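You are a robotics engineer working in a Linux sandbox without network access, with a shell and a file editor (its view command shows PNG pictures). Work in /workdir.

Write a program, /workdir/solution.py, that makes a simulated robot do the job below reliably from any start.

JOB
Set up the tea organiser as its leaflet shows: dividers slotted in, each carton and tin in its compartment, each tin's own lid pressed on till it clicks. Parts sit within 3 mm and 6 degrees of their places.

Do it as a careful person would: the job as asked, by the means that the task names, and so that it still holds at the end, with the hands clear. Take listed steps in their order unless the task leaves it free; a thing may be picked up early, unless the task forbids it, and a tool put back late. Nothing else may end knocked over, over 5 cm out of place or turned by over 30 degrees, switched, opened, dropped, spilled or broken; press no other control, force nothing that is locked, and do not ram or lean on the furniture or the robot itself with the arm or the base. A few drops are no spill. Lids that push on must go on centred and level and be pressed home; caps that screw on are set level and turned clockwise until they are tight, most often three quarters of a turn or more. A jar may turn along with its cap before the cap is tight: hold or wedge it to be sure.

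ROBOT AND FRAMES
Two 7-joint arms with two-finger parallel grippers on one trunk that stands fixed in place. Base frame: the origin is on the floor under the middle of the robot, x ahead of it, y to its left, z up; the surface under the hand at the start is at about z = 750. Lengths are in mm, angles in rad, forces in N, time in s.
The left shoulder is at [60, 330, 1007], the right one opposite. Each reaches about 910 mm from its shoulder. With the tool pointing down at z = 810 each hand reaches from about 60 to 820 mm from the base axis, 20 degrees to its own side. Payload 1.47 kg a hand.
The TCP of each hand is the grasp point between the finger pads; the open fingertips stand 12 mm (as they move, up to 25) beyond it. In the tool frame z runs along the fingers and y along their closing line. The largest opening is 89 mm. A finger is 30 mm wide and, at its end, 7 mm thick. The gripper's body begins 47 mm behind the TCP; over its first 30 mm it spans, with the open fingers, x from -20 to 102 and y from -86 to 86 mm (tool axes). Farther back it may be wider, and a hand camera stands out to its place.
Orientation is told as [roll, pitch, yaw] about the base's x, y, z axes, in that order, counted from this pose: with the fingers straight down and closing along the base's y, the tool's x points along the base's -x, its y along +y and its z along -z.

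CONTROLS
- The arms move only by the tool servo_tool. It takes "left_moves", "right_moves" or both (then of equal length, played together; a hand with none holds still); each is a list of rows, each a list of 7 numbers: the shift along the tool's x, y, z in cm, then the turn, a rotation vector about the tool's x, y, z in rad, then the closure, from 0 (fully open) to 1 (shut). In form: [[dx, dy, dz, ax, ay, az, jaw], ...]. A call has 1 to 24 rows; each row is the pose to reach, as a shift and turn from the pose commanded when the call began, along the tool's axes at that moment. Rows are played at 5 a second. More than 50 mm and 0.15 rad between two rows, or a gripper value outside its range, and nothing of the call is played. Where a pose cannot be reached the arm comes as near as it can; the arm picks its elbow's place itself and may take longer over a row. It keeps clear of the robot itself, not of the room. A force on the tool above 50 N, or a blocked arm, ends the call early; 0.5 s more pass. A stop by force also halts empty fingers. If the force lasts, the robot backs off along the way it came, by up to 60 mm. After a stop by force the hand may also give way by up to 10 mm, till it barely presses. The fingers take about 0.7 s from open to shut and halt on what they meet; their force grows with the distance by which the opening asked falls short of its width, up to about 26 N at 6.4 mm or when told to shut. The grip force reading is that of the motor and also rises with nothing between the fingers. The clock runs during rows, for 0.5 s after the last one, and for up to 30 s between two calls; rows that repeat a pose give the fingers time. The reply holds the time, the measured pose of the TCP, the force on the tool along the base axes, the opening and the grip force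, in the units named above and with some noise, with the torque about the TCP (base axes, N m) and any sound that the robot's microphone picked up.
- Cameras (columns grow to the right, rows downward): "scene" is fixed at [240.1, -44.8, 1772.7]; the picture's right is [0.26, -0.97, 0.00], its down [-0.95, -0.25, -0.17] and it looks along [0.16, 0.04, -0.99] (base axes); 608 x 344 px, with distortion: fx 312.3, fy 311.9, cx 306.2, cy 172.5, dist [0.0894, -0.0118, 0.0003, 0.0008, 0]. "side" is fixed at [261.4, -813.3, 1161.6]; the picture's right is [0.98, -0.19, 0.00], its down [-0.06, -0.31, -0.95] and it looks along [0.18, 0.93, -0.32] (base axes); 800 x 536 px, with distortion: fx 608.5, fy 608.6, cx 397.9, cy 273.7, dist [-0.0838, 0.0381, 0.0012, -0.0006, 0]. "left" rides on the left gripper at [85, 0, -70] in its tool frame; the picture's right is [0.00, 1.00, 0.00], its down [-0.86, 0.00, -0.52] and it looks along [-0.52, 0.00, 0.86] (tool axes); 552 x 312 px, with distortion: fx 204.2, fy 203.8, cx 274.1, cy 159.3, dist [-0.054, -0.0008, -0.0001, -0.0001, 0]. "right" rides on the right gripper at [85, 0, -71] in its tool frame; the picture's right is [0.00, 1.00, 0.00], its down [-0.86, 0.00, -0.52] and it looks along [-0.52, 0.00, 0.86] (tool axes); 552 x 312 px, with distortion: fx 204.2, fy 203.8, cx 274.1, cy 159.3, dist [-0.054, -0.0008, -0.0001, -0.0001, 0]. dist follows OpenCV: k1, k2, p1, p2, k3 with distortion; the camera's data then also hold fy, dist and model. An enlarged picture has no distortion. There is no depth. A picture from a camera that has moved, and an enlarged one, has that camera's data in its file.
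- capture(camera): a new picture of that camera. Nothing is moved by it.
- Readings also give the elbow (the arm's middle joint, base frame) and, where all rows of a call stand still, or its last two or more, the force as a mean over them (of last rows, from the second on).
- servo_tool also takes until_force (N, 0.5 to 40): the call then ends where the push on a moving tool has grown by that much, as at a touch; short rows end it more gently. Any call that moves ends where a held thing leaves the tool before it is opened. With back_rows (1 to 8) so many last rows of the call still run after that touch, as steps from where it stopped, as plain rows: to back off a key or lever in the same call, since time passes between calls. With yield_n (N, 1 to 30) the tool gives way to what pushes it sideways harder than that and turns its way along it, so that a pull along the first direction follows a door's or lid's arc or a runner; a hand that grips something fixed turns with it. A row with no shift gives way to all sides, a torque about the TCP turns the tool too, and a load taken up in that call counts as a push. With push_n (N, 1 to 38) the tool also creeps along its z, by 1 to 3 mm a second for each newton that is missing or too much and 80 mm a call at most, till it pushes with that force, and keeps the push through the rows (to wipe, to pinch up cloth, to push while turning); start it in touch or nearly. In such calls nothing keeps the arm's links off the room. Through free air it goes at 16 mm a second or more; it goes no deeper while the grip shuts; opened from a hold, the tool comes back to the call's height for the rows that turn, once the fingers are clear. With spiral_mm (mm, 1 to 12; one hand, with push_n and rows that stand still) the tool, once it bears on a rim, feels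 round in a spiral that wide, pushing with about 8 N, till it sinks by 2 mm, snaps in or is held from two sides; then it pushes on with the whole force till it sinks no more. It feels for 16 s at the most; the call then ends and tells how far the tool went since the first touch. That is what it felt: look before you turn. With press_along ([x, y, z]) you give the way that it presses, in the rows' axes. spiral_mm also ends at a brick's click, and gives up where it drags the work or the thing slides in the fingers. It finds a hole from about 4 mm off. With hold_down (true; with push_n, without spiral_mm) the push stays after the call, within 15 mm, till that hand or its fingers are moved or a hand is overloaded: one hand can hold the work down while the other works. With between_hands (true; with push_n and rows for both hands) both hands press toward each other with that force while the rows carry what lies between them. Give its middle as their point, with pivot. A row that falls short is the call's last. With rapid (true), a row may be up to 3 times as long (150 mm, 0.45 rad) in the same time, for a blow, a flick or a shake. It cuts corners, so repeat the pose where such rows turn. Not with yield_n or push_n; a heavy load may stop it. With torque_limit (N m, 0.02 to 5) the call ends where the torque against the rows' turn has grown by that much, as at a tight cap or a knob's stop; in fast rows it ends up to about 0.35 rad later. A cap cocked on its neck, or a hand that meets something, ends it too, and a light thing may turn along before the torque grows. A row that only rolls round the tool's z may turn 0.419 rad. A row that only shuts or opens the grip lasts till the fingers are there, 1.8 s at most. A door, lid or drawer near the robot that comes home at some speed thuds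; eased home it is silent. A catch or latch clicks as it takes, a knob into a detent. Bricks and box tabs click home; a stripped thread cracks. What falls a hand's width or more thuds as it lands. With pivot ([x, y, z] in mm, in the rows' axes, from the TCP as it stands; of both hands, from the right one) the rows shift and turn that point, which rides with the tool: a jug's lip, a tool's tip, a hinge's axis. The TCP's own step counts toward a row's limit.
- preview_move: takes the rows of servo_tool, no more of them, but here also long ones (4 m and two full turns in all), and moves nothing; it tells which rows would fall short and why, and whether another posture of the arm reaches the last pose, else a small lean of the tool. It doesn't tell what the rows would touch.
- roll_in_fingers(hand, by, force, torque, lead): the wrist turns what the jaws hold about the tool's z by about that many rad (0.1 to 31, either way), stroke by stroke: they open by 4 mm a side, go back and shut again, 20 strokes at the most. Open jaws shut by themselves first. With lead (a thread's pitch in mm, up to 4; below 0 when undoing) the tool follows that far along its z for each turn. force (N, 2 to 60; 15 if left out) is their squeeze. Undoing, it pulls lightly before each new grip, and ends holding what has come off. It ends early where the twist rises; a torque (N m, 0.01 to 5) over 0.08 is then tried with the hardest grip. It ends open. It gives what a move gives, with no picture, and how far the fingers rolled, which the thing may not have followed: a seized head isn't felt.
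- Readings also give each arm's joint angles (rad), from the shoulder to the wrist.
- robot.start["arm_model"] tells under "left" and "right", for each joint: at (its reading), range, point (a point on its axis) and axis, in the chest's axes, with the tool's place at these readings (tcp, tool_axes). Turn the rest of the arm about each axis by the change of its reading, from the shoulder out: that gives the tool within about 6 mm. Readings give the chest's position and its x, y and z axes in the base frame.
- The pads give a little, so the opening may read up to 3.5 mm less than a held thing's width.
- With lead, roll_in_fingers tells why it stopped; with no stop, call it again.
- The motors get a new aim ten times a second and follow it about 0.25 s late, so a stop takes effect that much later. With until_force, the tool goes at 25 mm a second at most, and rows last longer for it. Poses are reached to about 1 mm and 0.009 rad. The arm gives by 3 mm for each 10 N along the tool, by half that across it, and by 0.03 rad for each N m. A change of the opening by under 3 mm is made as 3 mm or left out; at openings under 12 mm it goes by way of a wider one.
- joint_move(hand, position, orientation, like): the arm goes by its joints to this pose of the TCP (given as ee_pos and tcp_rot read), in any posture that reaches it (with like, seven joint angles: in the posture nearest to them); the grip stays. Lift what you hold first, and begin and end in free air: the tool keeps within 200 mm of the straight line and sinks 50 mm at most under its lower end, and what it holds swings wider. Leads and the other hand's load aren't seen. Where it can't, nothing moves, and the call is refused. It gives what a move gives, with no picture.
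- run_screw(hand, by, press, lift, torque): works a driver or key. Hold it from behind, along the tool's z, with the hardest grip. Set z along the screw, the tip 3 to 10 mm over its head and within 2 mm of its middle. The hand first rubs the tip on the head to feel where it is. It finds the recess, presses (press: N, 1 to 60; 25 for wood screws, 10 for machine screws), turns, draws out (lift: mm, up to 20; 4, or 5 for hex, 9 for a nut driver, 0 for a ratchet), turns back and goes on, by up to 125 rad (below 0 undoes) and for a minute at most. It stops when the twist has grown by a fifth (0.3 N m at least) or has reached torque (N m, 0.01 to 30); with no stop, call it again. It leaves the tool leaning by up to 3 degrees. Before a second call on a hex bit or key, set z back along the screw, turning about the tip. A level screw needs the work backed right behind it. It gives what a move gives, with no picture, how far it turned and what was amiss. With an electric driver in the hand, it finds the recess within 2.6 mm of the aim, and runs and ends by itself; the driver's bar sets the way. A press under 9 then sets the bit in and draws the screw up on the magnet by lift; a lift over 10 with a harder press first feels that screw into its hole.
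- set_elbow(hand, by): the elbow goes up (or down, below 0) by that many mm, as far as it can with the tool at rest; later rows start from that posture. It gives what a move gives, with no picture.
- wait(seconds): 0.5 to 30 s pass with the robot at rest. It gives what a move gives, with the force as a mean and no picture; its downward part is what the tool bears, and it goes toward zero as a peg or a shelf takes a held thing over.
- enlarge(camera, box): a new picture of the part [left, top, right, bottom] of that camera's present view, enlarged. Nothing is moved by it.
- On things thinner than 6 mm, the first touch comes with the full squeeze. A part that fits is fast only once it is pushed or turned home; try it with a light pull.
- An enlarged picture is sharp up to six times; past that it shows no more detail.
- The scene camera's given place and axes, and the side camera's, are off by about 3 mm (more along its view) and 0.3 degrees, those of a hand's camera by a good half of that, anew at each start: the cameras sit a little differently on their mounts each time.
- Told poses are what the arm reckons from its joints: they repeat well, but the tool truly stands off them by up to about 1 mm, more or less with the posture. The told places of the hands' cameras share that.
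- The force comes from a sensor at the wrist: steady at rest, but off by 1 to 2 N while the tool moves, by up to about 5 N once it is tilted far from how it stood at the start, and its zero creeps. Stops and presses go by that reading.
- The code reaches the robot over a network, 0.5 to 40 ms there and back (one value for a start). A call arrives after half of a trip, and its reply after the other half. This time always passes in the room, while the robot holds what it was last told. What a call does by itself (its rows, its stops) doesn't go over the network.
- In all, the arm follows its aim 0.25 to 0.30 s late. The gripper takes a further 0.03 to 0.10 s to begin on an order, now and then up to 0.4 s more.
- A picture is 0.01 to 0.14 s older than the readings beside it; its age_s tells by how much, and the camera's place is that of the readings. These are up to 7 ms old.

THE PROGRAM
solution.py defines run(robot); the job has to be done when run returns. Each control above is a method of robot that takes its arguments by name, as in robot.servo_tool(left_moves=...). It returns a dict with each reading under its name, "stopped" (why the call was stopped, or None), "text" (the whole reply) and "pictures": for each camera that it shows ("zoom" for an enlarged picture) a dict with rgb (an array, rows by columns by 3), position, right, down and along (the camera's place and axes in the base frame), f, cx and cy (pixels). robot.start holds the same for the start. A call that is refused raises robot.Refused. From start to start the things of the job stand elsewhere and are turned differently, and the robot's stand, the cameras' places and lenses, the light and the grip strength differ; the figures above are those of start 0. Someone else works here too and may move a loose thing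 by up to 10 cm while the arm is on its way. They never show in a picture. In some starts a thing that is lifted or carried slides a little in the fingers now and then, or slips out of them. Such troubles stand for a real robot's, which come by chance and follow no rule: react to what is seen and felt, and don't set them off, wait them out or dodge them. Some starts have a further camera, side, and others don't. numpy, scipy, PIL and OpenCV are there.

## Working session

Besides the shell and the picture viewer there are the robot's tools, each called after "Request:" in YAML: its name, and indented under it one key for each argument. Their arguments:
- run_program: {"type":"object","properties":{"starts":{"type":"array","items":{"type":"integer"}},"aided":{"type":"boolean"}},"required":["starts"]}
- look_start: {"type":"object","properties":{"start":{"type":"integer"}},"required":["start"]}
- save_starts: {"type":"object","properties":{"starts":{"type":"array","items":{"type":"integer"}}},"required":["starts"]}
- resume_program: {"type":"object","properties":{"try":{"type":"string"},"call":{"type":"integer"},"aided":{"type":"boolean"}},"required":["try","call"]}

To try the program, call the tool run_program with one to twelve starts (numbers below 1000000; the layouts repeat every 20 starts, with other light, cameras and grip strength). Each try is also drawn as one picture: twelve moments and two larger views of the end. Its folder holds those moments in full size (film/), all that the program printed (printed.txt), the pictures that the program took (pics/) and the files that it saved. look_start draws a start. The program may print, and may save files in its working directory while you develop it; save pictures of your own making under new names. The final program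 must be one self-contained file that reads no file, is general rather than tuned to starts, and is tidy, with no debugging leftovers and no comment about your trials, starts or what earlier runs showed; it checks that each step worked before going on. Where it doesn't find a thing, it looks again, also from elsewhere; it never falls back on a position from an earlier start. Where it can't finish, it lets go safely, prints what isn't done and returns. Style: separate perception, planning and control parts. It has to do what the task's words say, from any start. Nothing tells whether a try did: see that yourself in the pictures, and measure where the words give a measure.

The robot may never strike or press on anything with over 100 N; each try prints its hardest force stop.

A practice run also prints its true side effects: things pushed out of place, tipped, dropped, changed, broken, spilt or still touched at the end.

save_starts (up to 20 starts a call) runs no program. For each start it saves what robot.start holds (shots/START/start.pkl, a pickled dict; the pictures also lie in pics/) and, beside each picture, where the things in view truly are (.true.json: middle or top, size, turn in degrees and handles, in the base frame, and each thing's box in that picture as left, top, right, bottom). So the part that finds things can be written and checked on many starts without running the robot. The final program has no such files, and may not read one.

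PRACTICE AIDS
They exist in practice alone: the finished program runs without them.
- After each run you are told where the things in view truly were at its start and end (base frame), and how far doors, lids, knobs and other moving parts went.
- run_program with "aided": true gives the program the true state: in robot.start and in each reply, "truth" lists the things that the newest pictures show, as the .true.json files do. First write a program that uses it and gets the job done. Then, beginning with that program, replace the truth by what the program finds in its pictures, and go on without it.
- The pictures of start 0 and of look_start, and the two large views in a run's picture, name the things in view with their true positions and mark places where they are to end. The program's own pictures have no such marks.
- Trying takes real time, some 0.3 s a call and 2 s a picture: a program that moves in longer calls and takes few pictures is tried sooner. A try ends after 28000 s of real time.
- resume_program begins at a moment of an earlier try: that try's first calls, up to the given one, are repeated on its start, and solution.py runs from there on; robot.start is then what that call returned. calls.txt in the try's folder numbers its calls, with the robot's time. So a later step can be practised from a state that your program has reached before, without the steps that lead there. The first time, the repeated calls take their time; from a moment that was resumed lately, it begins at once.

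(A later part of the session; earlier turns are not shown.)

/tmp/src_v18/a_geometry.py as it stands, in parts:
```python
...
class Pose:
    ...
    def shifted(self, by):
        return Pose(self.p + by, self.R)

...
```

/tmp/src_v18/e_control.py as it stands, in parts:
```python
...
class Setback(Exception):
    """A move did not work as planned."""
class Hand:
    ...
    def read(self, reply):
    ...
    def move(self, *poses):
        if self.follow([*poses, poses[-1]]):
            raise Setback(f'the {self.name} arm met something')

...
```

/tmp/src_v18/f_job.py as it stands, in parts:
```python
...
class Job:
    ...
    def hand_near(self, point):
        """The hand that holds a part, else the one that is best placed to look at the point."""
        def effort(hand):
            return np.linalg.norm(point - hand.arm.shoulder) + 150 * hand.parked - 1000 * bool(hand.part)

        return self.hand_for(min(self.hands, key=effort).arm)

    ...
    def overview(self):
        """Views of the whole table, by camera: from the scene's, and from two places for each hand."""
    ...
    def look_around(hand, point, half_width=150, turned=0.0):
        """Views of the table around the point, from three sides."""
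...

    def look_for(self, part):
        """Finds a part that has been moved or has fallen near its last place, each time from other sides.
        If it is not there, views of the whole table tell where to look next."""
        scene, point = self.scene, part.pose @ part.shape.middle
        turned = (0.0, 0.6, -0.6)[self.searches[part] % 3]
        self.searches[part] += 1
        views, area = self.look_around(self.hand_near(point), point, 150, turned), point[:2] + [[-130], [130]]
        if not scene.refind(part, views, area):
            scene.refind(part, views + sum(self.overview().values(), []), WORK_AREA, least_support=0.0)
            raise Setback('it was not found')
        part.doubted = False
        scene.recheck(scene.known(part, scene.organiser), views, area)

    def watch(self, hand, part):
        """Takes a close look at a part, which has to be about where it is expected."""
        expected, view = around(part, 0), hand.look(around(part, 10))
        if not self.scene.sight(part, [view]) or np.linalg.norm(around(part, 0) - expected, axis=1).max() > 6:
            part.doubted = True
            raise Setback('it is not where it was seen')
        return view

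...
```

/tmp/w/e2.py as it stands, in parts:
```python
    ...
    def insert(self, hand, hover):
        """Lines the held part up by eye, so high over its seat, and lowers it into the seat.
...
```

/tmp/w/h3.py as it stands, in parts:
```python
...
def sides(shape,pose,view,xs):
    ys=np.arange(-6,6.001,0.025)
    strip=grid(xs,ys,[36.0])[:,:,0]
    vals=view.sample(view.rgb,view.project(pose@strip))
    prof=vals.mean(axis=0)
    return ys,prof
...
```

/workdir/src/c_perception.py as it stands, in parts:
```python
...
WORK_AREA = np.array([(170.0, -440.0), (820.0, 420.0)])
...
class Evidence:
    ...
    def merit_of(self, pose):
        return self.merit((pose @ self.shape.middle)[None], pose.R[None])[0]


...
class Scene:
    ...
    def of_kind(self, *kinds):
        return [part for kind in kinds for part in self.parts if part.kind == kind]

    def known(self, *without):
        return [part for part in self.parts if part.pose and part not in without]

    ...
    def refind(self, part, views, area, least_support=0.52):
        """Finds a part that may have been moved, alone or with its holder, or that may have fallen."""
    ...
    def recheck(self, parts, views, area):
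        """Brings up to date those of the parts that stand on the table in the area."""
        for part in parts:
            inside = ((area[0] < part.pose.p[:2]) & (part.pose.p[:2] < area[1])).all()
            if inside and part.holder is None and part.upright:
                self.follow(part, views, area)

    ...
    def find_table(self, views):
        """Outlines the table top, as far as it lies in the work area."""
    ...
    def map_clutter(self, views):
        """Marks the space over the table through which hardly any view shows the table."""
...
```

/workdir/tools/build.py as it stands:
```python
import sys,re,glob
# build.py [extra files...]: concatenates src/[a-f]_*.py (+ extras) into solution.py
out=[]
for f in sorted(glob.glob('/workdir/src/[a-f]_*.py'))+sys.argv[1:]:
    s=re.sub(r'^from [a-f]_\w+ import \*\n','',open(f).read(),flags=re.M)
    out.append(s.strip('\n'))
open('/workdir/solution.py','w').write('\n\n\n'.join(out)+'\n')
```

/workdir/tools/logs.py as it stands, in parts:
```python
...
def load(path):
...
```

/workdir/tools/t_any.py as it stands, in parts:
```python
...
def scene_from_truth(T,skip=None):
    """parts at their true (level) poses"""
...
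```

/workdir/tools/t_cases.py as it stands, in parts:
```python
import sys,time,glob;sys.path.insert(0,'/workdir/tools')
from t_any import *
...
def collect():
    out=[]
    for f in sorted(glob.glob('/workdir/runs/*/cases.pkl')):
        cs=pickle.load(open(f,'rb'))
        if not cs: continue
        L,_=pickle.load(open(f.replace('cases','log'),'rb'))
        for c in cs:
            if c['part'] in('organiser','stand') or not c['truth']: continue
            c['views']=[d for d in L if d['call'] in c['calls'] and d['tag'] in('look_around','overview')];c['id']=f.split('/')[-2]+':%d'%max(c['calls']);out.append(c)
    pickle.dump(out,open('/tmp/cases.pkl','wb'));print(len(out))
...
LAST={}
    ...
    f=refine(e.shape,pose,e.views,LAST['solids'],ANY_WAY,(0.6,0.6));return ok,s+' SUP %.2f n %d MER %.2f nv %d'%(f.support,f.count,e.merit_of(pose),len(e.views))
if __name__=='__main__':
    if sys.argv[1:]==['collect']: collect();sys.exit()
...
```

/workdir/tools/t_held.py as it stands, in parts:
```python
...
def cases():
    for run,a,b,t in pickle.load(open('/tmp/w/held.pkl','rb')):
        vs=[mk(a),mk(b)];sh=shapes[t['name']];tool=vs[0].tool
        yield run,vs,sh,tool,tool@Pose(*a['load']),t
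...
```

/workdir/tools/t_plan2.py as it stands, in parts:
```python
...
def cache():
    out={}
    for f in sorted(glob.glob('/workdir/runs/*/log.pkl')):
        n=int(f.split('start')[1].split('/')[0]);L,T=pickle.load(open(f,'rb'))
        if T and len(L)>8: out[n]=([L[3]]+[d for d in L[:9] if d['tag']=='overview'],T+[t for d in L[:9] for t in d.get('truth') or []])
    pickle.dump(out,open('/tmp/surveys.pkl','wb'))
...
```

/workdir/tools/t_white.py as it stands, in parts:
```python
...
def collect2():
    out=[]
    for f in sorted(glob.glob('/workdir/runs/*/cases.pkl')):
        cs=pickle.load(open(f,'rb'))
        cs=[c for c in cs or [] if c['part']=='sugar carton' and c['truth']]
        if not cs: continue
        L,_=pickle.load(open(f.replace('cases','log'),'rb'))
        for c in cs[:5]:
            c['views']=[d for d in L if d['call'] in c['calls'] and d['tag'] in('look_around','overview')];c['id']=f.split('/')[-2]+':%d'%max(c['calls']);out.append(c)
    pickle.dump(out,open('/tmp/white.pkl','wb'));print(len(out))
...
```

```bash
cd /workdir && cat tools/logs.py; cat > tools/t_moved.py <<'EOF'
import sys;sys.path.insert(0,'/workdir/tools')
from t_cases import *
def job(f):
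    try:
        V,T=load(f)
        if not T: return []
        over=[v for v in V if v.tag=='overview' or v.hand is None][:5]
        arounds=[v for v in V if v.tag=='look_around'][:3]
        if len(over)<5 or len(arounds)<3 or arounds[0].call>70: return []
        out=[];rnd=np.random.default_rng(1)
        S=scene_from_truth(T);S.find_table(over)
        if any(p.pose is None for p in S.parts): return []
        for d in S.of_kind('divider'): d.holder=S.stand
        S.map_clutter(over)
        centre=[p for p in S.parts if p.name=='sugar carton'][0].pose.p
        for p in S.of_kind('carton','lid','tin'):
            if np.abs(p.pose.p-centre)[:2].max()>105: continue
            true=p.pose;a=rnd.uniform(0,6.28);p.pose=true.shifted(np.array([np.cos(a),np.sin(a),0])*80)
            ok=S.refind(p,arounds,centre[:2]+[[-130],[130]]);e=np.linalg.norm(p.pose@p.shape.middle-true@p.shape.middle)
            out.append('%s %s %s found %s err %.1f tilt %.0f merit %.2f'%('  ' if ok and e<2.5 and p.pose.R[2,2]>0.99 else 'XX',f.split('/')[-2],p.name,ok,e,np.degrees(np.arccos(np.clip(p.pose.R[2,2],-1,1))),LAST['e'].merit_of(true)))
            p.pose,p.holder=true,None
        print('\n'.join(out),flush=True);return out
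    except Exception as e:
        print('ERR',f,repr(e),flush=True);return []
if __name__=='__main__':
    from multiprocessing import Pool
    seen={}
    for f in sorted(glob.glob('/workdir/runs/*/log.pkl')):
        if int(f.split('/')[-2][:3])>=33: seen[f.split('start')[1].split('/')[0]]=f
    print(len(seen),flush=True)
    Pool(2).map(job,list(seen.values()),1)
EOF
(OMP_NUM_THREADS=1 nohup python3 tools/t_moved.py > /tmp/moved.txt 2>&1 &) ; sleep 240; cat /tmp/moved.txt
```

```text
import sys,pickle,numpy as np,cv2
sys.path.insert(0,'/workdir/src')
from c_perception import *
np.set_printoptions(precision=3,suppress=True,linewidth=200)
def load(path):
    L,T=pickle.load(open(path,'rb'));V=[]
    for d in L:
        v=View.__new__(View);v.__dict__.update(d);v._cache={}
        v.told=Pose(*d['told']);v.camera=Pose(*d['camera']) if 'camera' in d else v.told;v.rgb=d['rgb'].astype(np.float32)
        v.blockers=[Solid(*b) for b in d['blockers']]
        if 'tool' in d:v.tool=Pose(*d['tool'])
        V.append(v)
    return V,T
def tpose(t): return Pose.level(*t['centre'][:2],t['foot_top_z'][0],np.radians(t['yaw']))
def th(T,n): return [t for t in T if t['name']==n][0]
def img(v,sc=1):
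    im=np.ascontiguousarray(v.rgb.astype(np.uint8)[...,::-1])
    return cv2.resize(im,None,fx=sc,fy=sc,interpolation=cv2.INTER_CUBIC) if sc!=1 else im
def dots(im,px,sc=1,col=(0,255,255),r=1):
    for p in px.reshape(-1,2):
        if np.all(np.abs(p)<1e4): cv2.circle(im,tuple(np.round(((p+0.5)*sc-0.5)*16).astype(int)),int(r*16),col,-1,cv2.LINE_AA,4)
def mont(ims,cols,out='/tmp/v/m.png'):
    H=max(i.shape[0] for i in ims);W=max(i.shape[1] for i in ims);rows=(len(ims)+cols-1)//cols
    M=np.zeros((rows*H,cols*W,3),np.uint8)
    for k,i in enumerate(ims):
        r,c=divmod(k,cols);M[r*H:r*H+i.shape[0],c*W:c*W+i.shape[1]]=i
    cv2.imwrite(out,M)
60
ERR /workdir/runs/033_start35/log.pkl TypeError("unsupported operand type(s) for -: 'float' and 'NoneType'")
ERR /workdir/runs/034_start39/log.pkl TypeError("unsupported operand type(s) for -: 'float' and 'NoneType'")
ERR /workdir/runs/033_start40/log.pkl TypeError("unsupported operand type(s) for -: 'float' and 'NoneType'")
ERR /workdir/runs/033_start41/log.pkl TypeError("unsupported operand type(s) for -: 'float' and 'NoneType'")
ERR /workdir/runs/034_start42/log.pkl TypeError("unsupported operand type(s) for -: 'float' and 'NoneType'")
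ERR /workdir/runs/034_start43/log.pkl TypeError("unsupported operand type(s) for -: 'float' and 'NoneType'")
ERR /workdir/runs/034_start12/log.pkl TypeError("unsupported operand type(s) for -: 'float' and 'NoneType'")
ERR /workdir/runs/035_start3/log.pkl TypeError("unsupported operand type(s) for -: 'float' and 'NoneType'")
ERR /workdir/runs/035_start8/log.pkl TypeError("unsupported operand type(s) for -: 'float' and 'NoneType'")
ERR /workdir/runs/036_start44/log.pkl TypeError("unsupported operand type(s) for -: 'float' and 'NoneType'")
ERR /workdir/runs/036_start45/log.pkl TypeError("unsupported operand type(s) for -: 'float' and 'NoneType'")
ERR /workdir/runs/037_start46/log.pkl TypeError("unsupported operand type(s) for -: 'float' and 'NoneType'")
ERR /workdir/runs/037_start48/log.pkl TypeError("unsupported operand type(s) for -: 'float' and 'NoneType'")
ERR /workdir/runs/037_start49/log.pkl TypeError("unsupported operand type(s) for -: 'float' and 'NoneType'")
ERR /workdir/runs/038_start50/log.pkl TypeError("unsupported operand type(s) for -: 'float' and 'NoneType'")
ERR /workdir/runs/038_start51/log.pkl TypeError("unsupported operand type(s) for -: 'float' and 'NoneType'")
ERR /workdir/runs/038_start52/log.pkl TypeError("unsupported operand type(s) for -: 'float' and 'NoneType'")
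ERR /workdir/runs/038_start53/log.pkl TypeError("unsupported operand type(s) for -: 'float' and 'NoneType'")
ERR /workdir/runs/038_start54/log.pkl TypeError("unsupported operand type(s) for -: 'float' and 'NoneType'")
ERR /workdir/runs/038_start55/log.pkl TypeError("unsupported operand type(s) for -: 'float' and 'NoneType'")
ERR /workdir/runs/039_start56/log.pkl TypeError("unsupported operand type(s) for -: 'float' and 'NoneType'")
ERR /workdir/runs/039_start57/log.pkl TypeError("unsupported operand type(s) for -: 'float' and 'NoneType'")
ERR /workdir/runs/040_start58/log.pkl TypeError("unsupported operand type(s) for -: 'float' and 'NoneType'")
ERR /workdir/runs/039_start59/log.pkl TypeError("unsupported operand type(s) for -: 'float' and 'NoneType'")
ERR /workdir/runs/039_start60/log.pkl TypeError("unsupported operand type(s) for -: 'float' and 'NoneType'")
ERR /workdir/runs/040_start61/log.pkl TypeError("unsupported operand type(s) for -: 'float' and 'NoneType'")
ERR /workdir/runs/040_start62/log.pkl TypeError("unsupported operand type(s) for -: 'float' and 'NoneType'")
ERR /workdir/runs/041_start63/log.pkl TypeError("unsupported operand type(s) for -: 'float' and 'NoneType'")
ERR /workdir/runs/041_start64/log.pkl TypeError("unsupported operand type(s) for -: 'float' and 'NoneType'")
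ERR /workdir/runs/041_start65/log.pkl TypeError("unsupported operand type(s) for -: 'float' and 'NoneType'")
ERR /workdir/runs/041_start66/log.pkl TypeError("unsupported operand type(s) for -: 'float' and 'NoneType'")
ERR /workdir/runs/041_start67/log.pkl TypeError("unsupported operand type(s) for -: 'float' and 'NoneType'")
ERR /workdir/runs/041_start68/log.pkl TypeError("unsupported operand type(s) for -: 'float' and 'NoneType'")
ERR /workdir/runs/043_start70/log.pkl TypeError("unsupported operand type(s) for -: 'float' and 'NoneType'")
ERR /workdir/runs/045_start75/log.pkl TypeError("unsupported operand type(s) for -: 'float' and 'NoneType'")
ERR /workdir/runs/045_start76/log.pkl TypeError("unsupported operand type(s) for -: 'float' and 'NoneType'")
ERR /workdir/runs/045_start77/log.pkl TypeError("unsupported operand type(s) for -: 'float' and 'NoneType'")
ERR /workdir/runs/045_start78/log.pkl TypeError("unsupported operand type(s) for -: 'float' and 'NoneType'")
ERR /workdir/runs/045_start79/log.pkl TypeError("unsupported operand type(s) for -: 'float' and 'NoneType'")
ERR /workdir/runs/045_start80/log.pkl TypeError("unsupported operand type(s) for -: 'float' and 'NoneType'")
ERR /workdir/runs/076_start81/log.pkl TypeError("unsupported operand type(s) for -: 'float' and 'NoneType'")
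ERR /workdir/runs/076_start82/log.pkl TypeError("unsupported operand type(s) for -: 'float' and 'NoneType'")
ERR /workdir/runs/046_start83/log.pkl TypeError("unsupported operand type(s) for -: 'float' and 'NoneType'")
ERR /workdir/runs/046_start84/log.pkl TypeError("unsupported operand type(s) for -: 'float' and 'NoneType'")
ERR /workdir/runs/046_start85/log.pkl TypeError("unsupported operand type(s) for -: 'float' and 'NoneType'")
ERR /workdir/runs/052_start87/log.pkl TypeError("unsupported operand type(s) for -: 'float' and 'NoneType'")
ERR /workdir/runs/051_start86/log.pkl TypeError("unsupported operand type(s) for -: 'float' and 'NoneType'")
ERR /workdir/runs/056_start88/log.pkl TypeError("unsupported operand type(s) for -: 'float' and 'NoneType'")
ERR /workdir/runs/057_start89/log.pkl TypeError("unsupported operand type(s) for -: 'float' and 'NoneType'")
ERR /workdir/runs/052_start90/log.pkl TypeError("unsupported operand type(s) for -: 'float' and 'NoneType'")
ERR /workdir/runs/052_start91/log.pkl TypeError("unsupported operand type(s) for -: 'float' and 'NoneType'")
ERR /workdir/runs/052_start92/log.pkl TypeError("unsupported operand type(s) for -: 'float' and 'NoneType'")
ERR /workdir/runs/063_start120/log.pkl TypeError("unsupported operand type(s) for -: 'float' and 'NoneType'")
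ERR /workdir/runs/063_start121/log.pkl TypeError("unsupported operand type(s) for -: 'float' and 'NoneType'")
ERR /workdir/runs/063_start93/log.pkl TypeError("unsupported operand type(s) for -: 'float' and 'NoneType'")
ERR /workdir/runs/063_start94/log.pkl TypeError("unsupported operand type(s) for -: 'float' and 'NoneType'")
ERR /workdir/runs/076_start131/log.pkl TypeError("unsupported operand type(s) for -: 'float' and 'NoneType'")
ERR /workdir/runs/080_start137/log.pkl TypeError("unsupported operand type(s) for -: 'float' and 'NoneType'")
ERR /workdir/runs/080_start100/log.pkl TypeError("unsupported operand type(s) for -: 'float' and 'NoneType'")
ERR /workdir/runs/080_start136/log.pkl TypeError("unsupported operand type(s) for -: 'float' and 'NoneType'")
```

```bash
cd /workdir && sed -i "s/over=\[v for v in V if v.tag=='overview' or v.hand is None\]\[:5\]/over=[v for v in V if (v.tag=='overview' or v.hand is None) and v.table_tone is not None][:5]/" tools/t_moved.py && (OMP_NUM_THREADS=1 nohup python3 tools/t_moved.py > /tmp/moved.txt 2>&1 &) ; sleep 45; head /tmp/moved.txt; sleep 500; grep -c . /tmp/moved.txt; grep -v "^  " /tmp/moved.txt; sort -k12 -n /tmp/moved.txt | awk '{print $NF, $0}' | sort -n | head -12; pgrep -f t_moved | wc -l
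```

```text
60
   033_start40 sugar carton found True err 0.2 tilt 0 merit 0.74
   034_start39 sweetener carton found True err 0.8 tilt 0 merit 0.81
   034_start39 sugar carton found True err 0.4 tilt 0 merit 0.69
   034_start39 stirrer carton found True err 0.3 tilt 0 merit 0.47
   034_start12 sugar carton found True err 0.2 tilt 0 merit 0.64
   034_start12 stirrer carton found True err 0.4 tilt 0 merit 0.58
   034_start12 blue lid found True err 0.3 tilt 0 merit 1.21
45
60
0.37    041_start67 sugar carton found True err 0.9 tilt 0 merit 0.37
0.37    052_start87 sugar carton found True err 0.2 tilt 0 merit 0.37
0.45    039_start59 stirrer carton found True err 0.9 tilt 0 merit 0.45
0.45    063_start120 sugar carton found True err 1.3 tilt 0 merit 0.45
0.47    034_start39 stirrer carton found True err 0.3 tilt 0 merit 0.47
0.47    051_start86 sugar carton found True err 1.2 tilt 0 merit 0.47
0.49    046_start85 stirrer carton found True err 0.7 tilt 0 merit 0.49
0.50    076_start131 sugar carton found True err 0.9 tilt 0 merit 0.50
0.51    057_start89 sugar carton found True err 0.6 tilt 0 merit 0.51
0.54    045_start79 stirrer carton found True err 0.8 tilt 0 merit 0.54
0.56    041_start67 stirrer carton found True err 0.9 tilt 0 merit 0.56
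0.56    076_start81 sugar carton found True err 0.7 tilt 0 merit 0.56
0
```

```bash
cd /workdir && python3 - <<'EOF'
p='src/f_job.py';s=open(p).read()
old=s[s.index("    def look_for(self, part):"):s.index("    def watch(self, hand, part):")]
new='''    def look_near(self, part):
        """Searches round the part's place, each time from other sides.  Returns whether it is there."""
        scene, point = self.scene, part.pose @ part.shape.middle
        turned = (0.0, 0.6, -0.6)[self.searches[part] % 3]
        self.searches[part] += 1
        views, area = self.look_around(self.hand_near(point), point, 150, turned), point[:2] + [[-130], [130]]
        if not scene.refind(part, views, area):
            return False
        part.doubted = False
        scene.recheck(scene.known(part, scene.organiser), views, area)
        return True

    def look_for(self, part):
        """Finds a part that has been moved or has fallen: near its last place, or else where views of
        the whole table suggest."""
        last_pose, last_holder = part.pose, part.holder
        if self.look_near(part):
            return
        self.scene.refind(part, sum(self.overview().values(), []), WORK_AREA, least_support=0.0)
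        if not self.look_near(part):
            self.scene.move(part, last_pose)
            part.holder = last_holder
            raise Setback('it was not found')

'''
s=s.replace(old,new);open(p,'w').write(s)
EOF
grep -n "look_for\|doubted" src/*.py | cut -c1-150; grep -n "def park" -A16 src/e_control.py; cat tools/x_drop.py
```

```text
src/b_models.py:171:    doubted: bool = False     # whether it has to be looked for
src/b_models.py:198:        return not (self.doubted or self.label_unknown) and self.holder is self.home and self.at_home(*limits)
src/c_perception.py:765:        lid.pose, lid.holder, lid.doubted = None, None, False
src/f_job.py:159:        part.doubted = False
src/f_job.py:163:    def look_for(self, part):
src/f_job.py:179:            part.doubted = True
src/f_job.py:187:        part.doubted = not self.scene.sight(part, [hand.look(around(part, 8))])
src/f_job.py:208:            self.look_for(organiser)
src/f_job.py:212:                part.doubted = not self.scene.sight(part, views)
src/f_job.py:231:            part.doubted = True
src/f_job.py:248:        part.pose, part.doubted = hand.release(self.plan.width), True
src/f_job.py:274:            self.look_for(home)
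src/f_job.py:352:        part.pose, part.holder, part.doubted = part.home.pose @ plan.seat, part.home, True
src/f_job.py:364:        if part.doubted or (part.done and part.at_home(1.6, 0.06)):
src/f_job.py:385:        self.look_for(part)
src/f_job.py:402:        part.doubted = True
src/f_job.py:470:        elif part.doubted:
src/f_job.py:471:            self.look_for(part)
src/f_job.py:483:            return part.doubted, part.kind == 'lid' and part.holder is part.home
158:    def park(self):
159-        if not self.parked:
160-            self.travel(self.arm.pose_at(self.arm.rest, self.arm.spin(self.aim)))
161-        self.parked = True
162-
163-    def steer(self, misfit, tolerance, lever=60.0):
164-        """Corrects the pose till misfit(), a twist, leaves all within lever of the TCP within tolerance.
165-        The arm ignores small steps, so each correction backs off first in what is to change."""
166-        tries = np.zeros(2)
167-        while True:
168-            error = misfit()
169-            turned = (abs(error[3:]) - (0.012, 0.012, 0)).max()
170-            off = np.array([abs(error[:3] * (1, 1, 0.3)).max(), lever * turned])
171-            needed = off >= tolerance * (1 + tries / 12)
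172-            if not needed.any():
173-                return
174-            if tries.max() >= 10:
# practice harness: opens the fingers during the first carry of a part
DROP_KINDS={'divider':0.8,'carton':0,'tin':0,'lid':0};DROPPED=set()
_carry=Hand.carry
def _cr(s,goal,scene):
    rng=CTX.setdefault('rng',np.random.default_rng(int(abs(s.robot.start['left_ee_pos'][0])*1000+abs(s.robot.start['pictures']['scene']['position'][0])*77)))
    part=s.part
    if part.name not in DROPPED:
        DROPPED.add(part.name)
        if rng.random()<DROP_KINDS[part.kind]:
            at=int(rng.integers(5,20))
            def drop(k):
                key=s.name+'_moves';rows=k[key];i=min(at,len(rows)-3)
                c=float(np.clip(1-(s.width+14)/89,0,1))
                k[key]=rows[:i]+[r[:6]+[c] for r in rows[i:i+3]]
                CTX['drop']=None;tr('DROP',part.name,'row',i);return True
            CTX['drop']=drop
    return _carry(s,goal,scene)
Hand.carry=_cr
```

```bash
cd /workdir && cat > tools/t_whole.py <<'EOF'
import sys;sys.path.insert(0,'/workdir/tools')
from t_white import *
def coll():
    out=[]
    for f in sorted(glob.glob('/workdir/runs/*/cases.pkl')):
        cs=pickle.load(open(f,'rb'))
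        cs=[c for c in cs or [] if len(c['calls'])>3 and c['truth'] and c['part'] not in('organiser','stand')]
        if not cs: continue
        L,_=pickle.load(open(f.replace('cases','log'),'rb'))
        n=Counter()
        for c in cs:
            n[c['part']]+=1
            if n[c['part']]>1: continue
            c['views']=[d for d in L if d['call'] in c['calls'] and d['table_tone'] is not None and (d['tag']=='overview' or d['hand'] is None)];c['id']=f.split('/')[-2]+':%d'%max(c['calls']);out.append(c)
    return out
if __name__=='__main__':
    from multiprocessing import Pool
    from collections import Counter
    cs=coll();print(len(cs),flush=True)
    for (ok,s),c in zip(Pool(2).map(one2,cs,1),cs):
        w=c['part'].split();t=[t for t in c['truth'] if w[0] in t['name'] and t['name'].endswith(w[-1])]
        print('  ' if ok else 'XX',s,'| true',t and t[0]['centre'],'| then',c['found'] and c['found'][0].round(0))
EOF
OMP_NUM_THREADS=1 timeout 570 python3 tools/t_whole.py
```

```text
14
   023_start9:477 blue lid nv 5 err [ 3.6 -6.8 -5.7] tilt 180/180 mer 0.66 17s | true [478.0, -344.0, 755.0] | then [ 476. -345.  761.]
   027_start1:426 red tin nv 5 NONE inside=False | true [426.0, -562.0, 26.0] | then [ 869. -103.  776.]
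   032_start35:192 sugar carton nv 5 err [-0.7 -1.   0. ] tilt 0/0 mer 0.46 22s | true [418.0, 193.0, 794.0] | then [288. 331. 753.]
XX 033_start42:179 right short divider nv 5 err [162.8 259.8  50.8] tilt 39/0 mer 0.33 19s | true [] | then None
   033_start43:349 green lid nv 5 err [-0.9  0.8 -0.6] tilt 0/0 mer 0.94 17s | true [417.0, 7.0, 819.0] | then None
   036_start45:449 red tin nv 5 err [-1.1  1.1  0. ] tilt 0/0 mer -0.47 1s | true [398.0, 71.0, 789.0] | then None
XX 039_start58:523 red lid nv 5 err [ -2.5  22.8 -10.5] tilt 153/89 mer 1.26 20s | true [385.0, 165.0, 777.0] | then [380. 186. 770.]
XX 039_start61:447 red lid nv 5 err [  9.7 -22.8  -3.5] tilt 145/89 mer 0.73 17s | true [506.0, 149.0, 777.0] | then [523. 103. 783.]
XX 052_start87:89 long divider nv 5 err [-50.7 447.8  35.6] tilt 136/11 mer 0.32 17s | true [516.0, -25.0, 793.0] | then None
XX 052_start89:90 long divider nv 5 NONE inside=True | true [429.0, -41.0, 793.0] | then None
XX 052_start90:90 long divider nv 5 NONE inside=True | true [484.0, 59.0, 793.0] | then None
XX 066_start131:170 right short divider nv 5 NONE inside=True | true [] | then None
   076_start82:348 red tin nv 5 err [-0.8 -1.4  1.1] tilt 78/78 mer 0.34 18s | true [427.0, -197.0, 781.0] | then [ 433. -166.  775.]
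   080_start137:230 sugar carton nv 5 err [2.2 0.9 0. ] tilt 0/0 mer 0.36 22s | true [348.0, 143.0, 794.0] | then [343. 283. 748.]
```

```bash
cd /workdir && python3 tools/build.py tools/x_debug.py && python3 -c "import ast;ast.parse(open('solution.py').read())"
```

```text
(no output)
```

Request:
run_program:
  starts: [137,35,82,58]
  aided: true

```text
start 137: the program ran to its end; ended at 1209 s after 688 calls; force stops 0; side effects: none; picture: runs/081_start137/film.png
truly, at the start (base frame, mm): tea organiser middle [502.0, -65.0, 771.0], turned -89.0 degrees; long divider middle [369.0, -82.0, 772.0], turned -78.0 degrees; short divider middle [301.0, -96.0, 772.0], turned -78.0 degrees; short divider middle [335.0, -89.0, 772.0], turned -78.0 degrees; red tea tin middle [406.0, -231.0, 783.0], turned 85.0 degrees; green tea tin middle [299.0, -234.0, 783.0], turned -96.0 degrees; blue tea tin middle [509.0, -249.0, 783.0], turned 25.0 degrees; sugar carton middle [407.0, 92.0, 794.0], turned -180.0 degrees; stirrer carton middle [521.0, 129.0, 806.0], turned 53.0 degrees; sweetener carton middle [323.0, 182.0, 784.0], turned 97.0 degrees; red tin lid middle [635.0, -127.0, 755.0], turned -135.0 degrees; green tin lid middle [630.0, -228.0, 755.0], turned 166.0 degrees; blue tin lid middle [630.0, -32.0, 755.0], turned -88.0 degrees; pizza square middle [595.0, -406.0, 769.0], turned -86.0 degrees; pizza square middle [675.0, -406.0, 769.0], turned -95.0 degrees; pizza square middle [595.0, -484.0, 769.0], turned -93.0 degrees
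truly, at the end (base frame, mm): tea organiser middle [502.0, -65.0, 771.0], turned -89.0 degrees; long divider middle [502.0, -65.0, 774.0], turned -89.0 degrees; short divider middle [502.0, -98.0, 774.0], turned -180.0 degrees; short divider middle [502.0, -33.0, 774.0], turned 0.0 degrees; red tea tin middle [470.0, 0.0, 789.0], turned -90.0 degrees; green tea tin middle [470.0, -67.0, 789.0], turned -87.0 degrees; blue tea tin middle [471.0, -131.0, 789.0], turned -89.0 degrees; sugar carton middle [533.0, 0.0, 800.0], turned -180.0 degrees; stirrer carton middle [535.0, -65.0, 812.0], turned 1.0 degrees; sweetener carton middle [535.0, -132.0, 790.0], turned 91.0 degrees; red tin lid middle [470.0, 0.0, 819.0], turned -44.0 degrees; green tin lid middle [470.0, -67.0, 819.0], turned -171.0 degrees; blue tin lid middle [471.0, -131.0, 819.0], turned -56.0 degrees; small paper cup middle [338.0, 410.0, 780.0], turned -43.0 degrees; large paper cup middle [343.0, 545.0, 783.0], turned 47.0 degrees; large paper cup middle [343.0, 290.0, 796.0], turned -43.0 degrees
OFF sweetener carton [ 2.6 -0.7  0. ] 0.0
GRADE n 12 worst 2.7 mm 2 deg
194 t310 sweetener carton it slipped out of the fingers
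360 t599 blue tin it slipped out of the fingers
383 t642 blue tin the left hand does not come to its aim
406 t686 blue tin the left hand does not come to its aim
431 t737 blue tin the left hand does not come to its aim
calls 685 setbacks 9 real 745

start 35: the program ran to its end; ended at 731 s after 462 calls; force stops 0; side effects: none; picture: runs/081_start35/film.png
truly, at the start (base frame, mm): tea organiser middle [445.0, 10.0, 771.0], turned -94.0 degrees; long divider middle [312.0, 55.0, 772.0], turned -80.0 degrees; short divider middle [243.0, 43.0, 772.0], turned -80.0 degrees; short divider middle [277.0, 49.0, 772.0], turned -80.0 degrees; red tea tin middle [377.0, -198.0, 783.0], turned -31.0 degrees; green tea tin middle [286.0, -114.0, 783.0], turned 36.0 degrees; blue tea tin middle [494.0, -172.0, 783.0], turned -31.0 degrees; sugar carton middle [411.0, 199.0, 794.0], turned 74.0 degrees; stirrer carton middle [589.0, 165.0, 806.0], turned 35.0 degrees; sweetener carton middle [327.0, 216.0, 784.0], turned -75.0 degrees; red tin lid middle [579.0, -118.0, 755.0], turned -107.0 degrees; green tin lid middle [597.0, -201.0, 755.0], turned -103.0 degrees; blue tin lid middle [606.0, 70.0, 755.0], turned 2.0 degrees; medium paper cup middle [453.0, 315.0, 789.0], turned -70.0 degrees; large paper cup middle [533.0, 390.0, 796.0], turned 98.0 degrees; small paper cup middle [560.0, 290.0, 780.0], turned 98.0 degrees
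truly, at the end (base frame, mm): tea organiser middle [446.0, 10.0, 771.0], turned -94.0 degrees; long divider middle [446.0, 10.0, 774.0], turned -94.0 degrees; short divider middle [444.0, -22.0, 774.0], turned -4.0 degrees; short divider middle [448.0, 43.0, 774.0], turned -4.0 degrees; red tea tin middle [417.0, 78.0, 789.0], turned -94.0 degrees; green tea tin middle [413.0, 13.0, 789.0], turned -94.0 degrees; blue tea tin middle [408.0, -52.0, 789.0], turned -94.0 degrees; sugar carton middle [483.0, 72.0, 800.0], turned 87.0 degrees; stirrer carton middle [478.0, 6.0, 812.0], turned -4.0 degrees; sweetener carton middle [473.0, -57.0, 790.0], turned -94.0 degrees; red tin lid middle [417.0, 78.0, 819.0], turned -76.0 degrees; green tin lid middle [413.0, 13.0, 819.0], turned -69.0 degrees; blue tin lid middle [408.0, -52.0, 819.0], turned -24.0 degrees; medium paper cup middle [413.0, 410.0, 789.0], turned -43.0 degrees; small paper cup middle [288.0, 460.0, 780.0], turned -43.0 degrees; large paper cup middle [293.0, 340.0, 796.0], turned -43.0 degrees
GRADE n 12 worst 1.8 mm 1 deg
389 t0 red lid it is not where it was seen
calls 461 setbacks 1 real 478

start 82: the program ran to its end; ended at 683 s after 435 calls; force stops 0; side effects: none; picture: runs/081_start82/film.png
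truly, at the start (base frame, mm): tea organiser middle [526.0, 31.0, 771.0], turned -96.0 degrees; long divider middle [410.0, 5.0, 772.0], turned -92.0 degrees; short divider middle [340.0, 7.0, 772.0], turned -92.0 degrees; short divider middle [375.0, 6.0, 772.0], turned -92.0 degrees; red tea tin middle [480.0, -159.0, 783.0], turned 94.0 degrees; green tea tin middle [369.0, -147.0, 783.0], turned -56.0 degrees; blue tea tin middle [638.0, -185.0, 783.0], turned -25.0 degrees; sugar carton middle [702.0, 190.0, 794.0], turned -129.0 degrees; stirrer carton middle [622.0, 204.0, 806.0], turned 85.0 degrees; sweetener carton middle [390.0, 187.0, 784.0], turned 144.0 degrees; red tin lid middle [694.0, -41.0, 755.0], turned -60.0 degrees; green tin lid middle [410.0, -247.0, 755.0], turned -6.0 degrees; blue tin lid middle [679.0, 80.0, 755.0], turned -143.0 degrees; large paper cup middle [393.0, 340.0, 796.0], turned -43.0 degrees; medium paper cup middle [553.0, 315.0, 789.0], turned -70.0 degrees; medium paper cup middle [513.0, 410.0, 789.0], turned -43.0 degrees
truly, at the end (base frame, mm): tea organiser middle [528.0, 31.0, 771.0], turned -96.0 degrees; long divider middle [528.0, 31.0, 774.0], turned -96.0 degrees; short divider middle [524.0, -2.0, 774.0], turned -7.0 degrees; short divider middle [532.0, 64.0, 774.0], turned -6.0 degrees; red tea tin middle [502.0, 99.0, 789.0], turned -97.0 degrees; green tea tin middle [495.0, 33.0, 789.0], turned -96.0 degrees; blue tea tin middle [488.0, -30.0, 789.0], turned -97.0 degrees; sugar carton middle [568.0, 91.0, 800.0], turned 174.0 degrees; stirrer carton middle [560.0, 26.0, 812.0], turned 84.0 degrees; sweetener carton middle [552.0, -38.0, 790.0], turned 174.0 degrees; red tin lid middle [502.0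, 99.0, 819.0], turned -6.0 degrees; green tin lid middle [495.0, 33.0, 819.0], turned 18.0 degrees; blue tin lid middle [488.0, -30.0, 819.0], turned -165.0 degrees; small paper cup middle [388.0, 460.0, 780.0], turned -43.0 degrees; large paper cup middle [393.0, 340.0, 796.0], turned -43.0 degrees; large paper cup middle [393.0, 595.0, 783.0], turned 46.0 degrees
GRADE n 12 worst 1.8 mm 1 deg

calls 434 setbacks 0 real 438

start 58: the program ran to its end; ended at 668 s after 428 calls; force stops 0; side effects: stack large1 was pushed out of place; picture: runs/081_start58/film.png
truly, at the start (base frame, mm): tea organiser middle [482.0, -43.0, 771.0], turned -83.0 degrees; long divider middle [361.0, -24.0, 772.0], turned -89.0 degrees; short divider middle [291.0, -25.0, 772.0], turned -89.0 degrees; short divider middle [326.0, -25.0, 772.0], turned -89.0 degrees; red tea tin middle [308.0, -191.0, 783.0], turned 107.0 degrees; green tea tin middle [339.0, -272.0, 783.0], turned -8.0 degrees; blue tea tin middle [583.0, -225.0, 783.0], turned 35.0 degrees; sugar carton middle [451.0, 121.0, 794.0], turned -88.0 degrees; stirrer carton middle [555.0, 139.0, 806.0], turned -130.0 degrees; sweetener carton middle [313.0, 168.0, 784.0], turned 112.0 degrees; red tin lid middle [629.0, -137.0, 755.0], turned -107.0 degrees; green tin lid middle [462.0, -254.0, 755.0], turned -65.0 degrees; blue tin lid middle [623.0, -21.0, 755.0], turned -3.0 degrees; large paper cup middle [343.0, 290.0, 796.0], turned -43.0 degrees; medium paper cup middle [503.0, 265.0, 789.0], turned -70.0 degrees; medium paper cup middle [463.0, 360.0, 789.0], turned -43.0 degrees
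truly, at the end (base frame, mm): tea organiser middle [482.0, -43.0, 771.0], turned -83.0 degrees; long divider middle [482.0, -42.0, 774.0], turned -83.0 degrees; short divider middle [486.0, -75.0, 774.0], turned -173.0 degrees; short divider middle [478.0, -10.0, 774.0], turned -173.0 degrees; red tea tin middle [443.0, 18.0, 789.0], turned -83.0 degrees; green tea tin middle [449.0, -47.0, 789.0], turned -83.0 degrees; blue tea tin middle [457.0, -111.0, 789.0], turned -82.0 degrees; sugar carton middle [507.0, 26.0, 800.0], turned -84.0 degrees; stirrer carton middle [514.0, -40.0, 812.0], turned -173.0 degrees; sweetener carton middle [522.0, -104.0, 790.0], turned 97.0 degrees; red tin lid middle [443.0, 18.0, 819.0], turned -93.0 degrees; green tin lid middle [449.0, -47.0, 819.0], turned -42.0 degrees; blue tin lid middle [457.0, -111.0, 819.0], turned -4.0 degrees; small paper cup middle [338.0, 410.0, 780.0], turned -43.0 degrees; large paper cup middle [343.0, 545.0, 783.0], turned 47.0 degrees; medium paper cup middle [463.0, 360.0, 789.0], turned -43.0 degrees
GRADE n 12 worst 1.3 mm 1 deg

calls 427 setbacks 0 real 421
```

View /workdir/runs/081_start58/film.png

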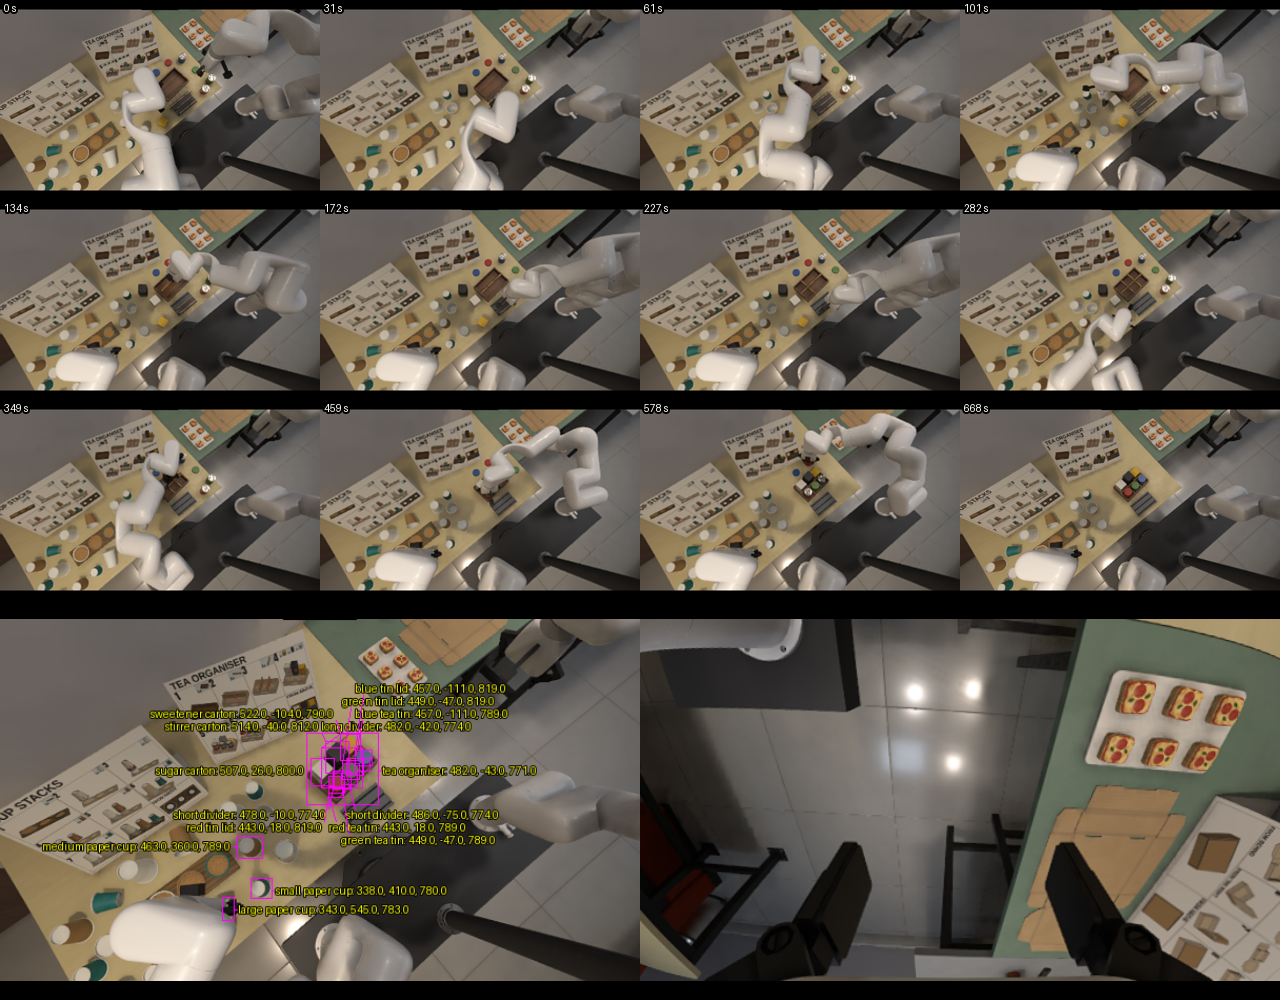

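```bash
cd /workdir && cat > /tmp/cup.py <<'EOF'
import sys;sys.path.insert(0,'/workdir/tools')
from logs import *
V,T=load('runs/081_start58/log.pkl')
print([ (t['name'],t['centre']) for t in T if 'cup' in t['name']])
last=None
for v in V:
    if getattr(v,'truth',None):
        c=[tuple(t['centre'])+(t['tilt'],) for t in v.truth if t['name']=='large paper cup']
        if c!=last: print(v.call,v.tag,v.hand,c);last=c
EOF
python3 /tmp/cup.py | head -60
```

```text
[('large paper cup', [343.0, 290.0, 796.0]), ('medium paper cup', [503.0, 265.0, 789.0]), ('medium paper cup', [463.0, 360.0, 789.0])]
5 overview right [(343.0, 545.0, 783.0, 83), (343.0, 290.0, 796.0, 180)]
10 overview left [(343.0, 290.0, 796.0, 180), (583.0, 340.0, 796.0, 180)]
12 overview left [(343.0, 290.0, 796.0, 180)]
15 calibrate left []
32 calibrate right [(343.0, 545.0, 783.0, 83)]
48 look_around right []
50 look_around right [(343.0, 290.0, 796.0, 180)]
54 watch right [(343.0, 545.0, 783.0, 83)]
113 measure_load right []
128 check right [(343.0, 545.0, 783.0, 83)]
174 watch left [(378.0, 278.0, 796.0, 180)]
183 measure_load left []
196 watch left [(378.0, 278.0, 796.0, 180)]
204 measure_load left []
217 watch left [(583.0, 340.0, 796.0, 180)]
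225 measure_load left []
241 look_around left [(378.0, 278.0, 796.0, 180)]
243 look_around left []
248 watch right [(343.0, 545.0, 783.0, 83)]
293 measure_load right [(378.0, 278.0, 796.0, 180)]
302 check right [(343.0, 545.0, 783.0, 83)]
305 watch right []
315 measure_load right [(343.0, 545.0, 783.0, 83)]
338 watch right []
345 measure_load right [(343.0, 545.0, 783.0, 83)]
367 watch right []
372 measure_load right [(378.0, 278.0, 796.0, 180)]
388 check right [(343.0, 545.0, 783.0, 83)]
394 watch right []
400 measure_load right [(343.0, 545.0, 783.0, 83)]
```

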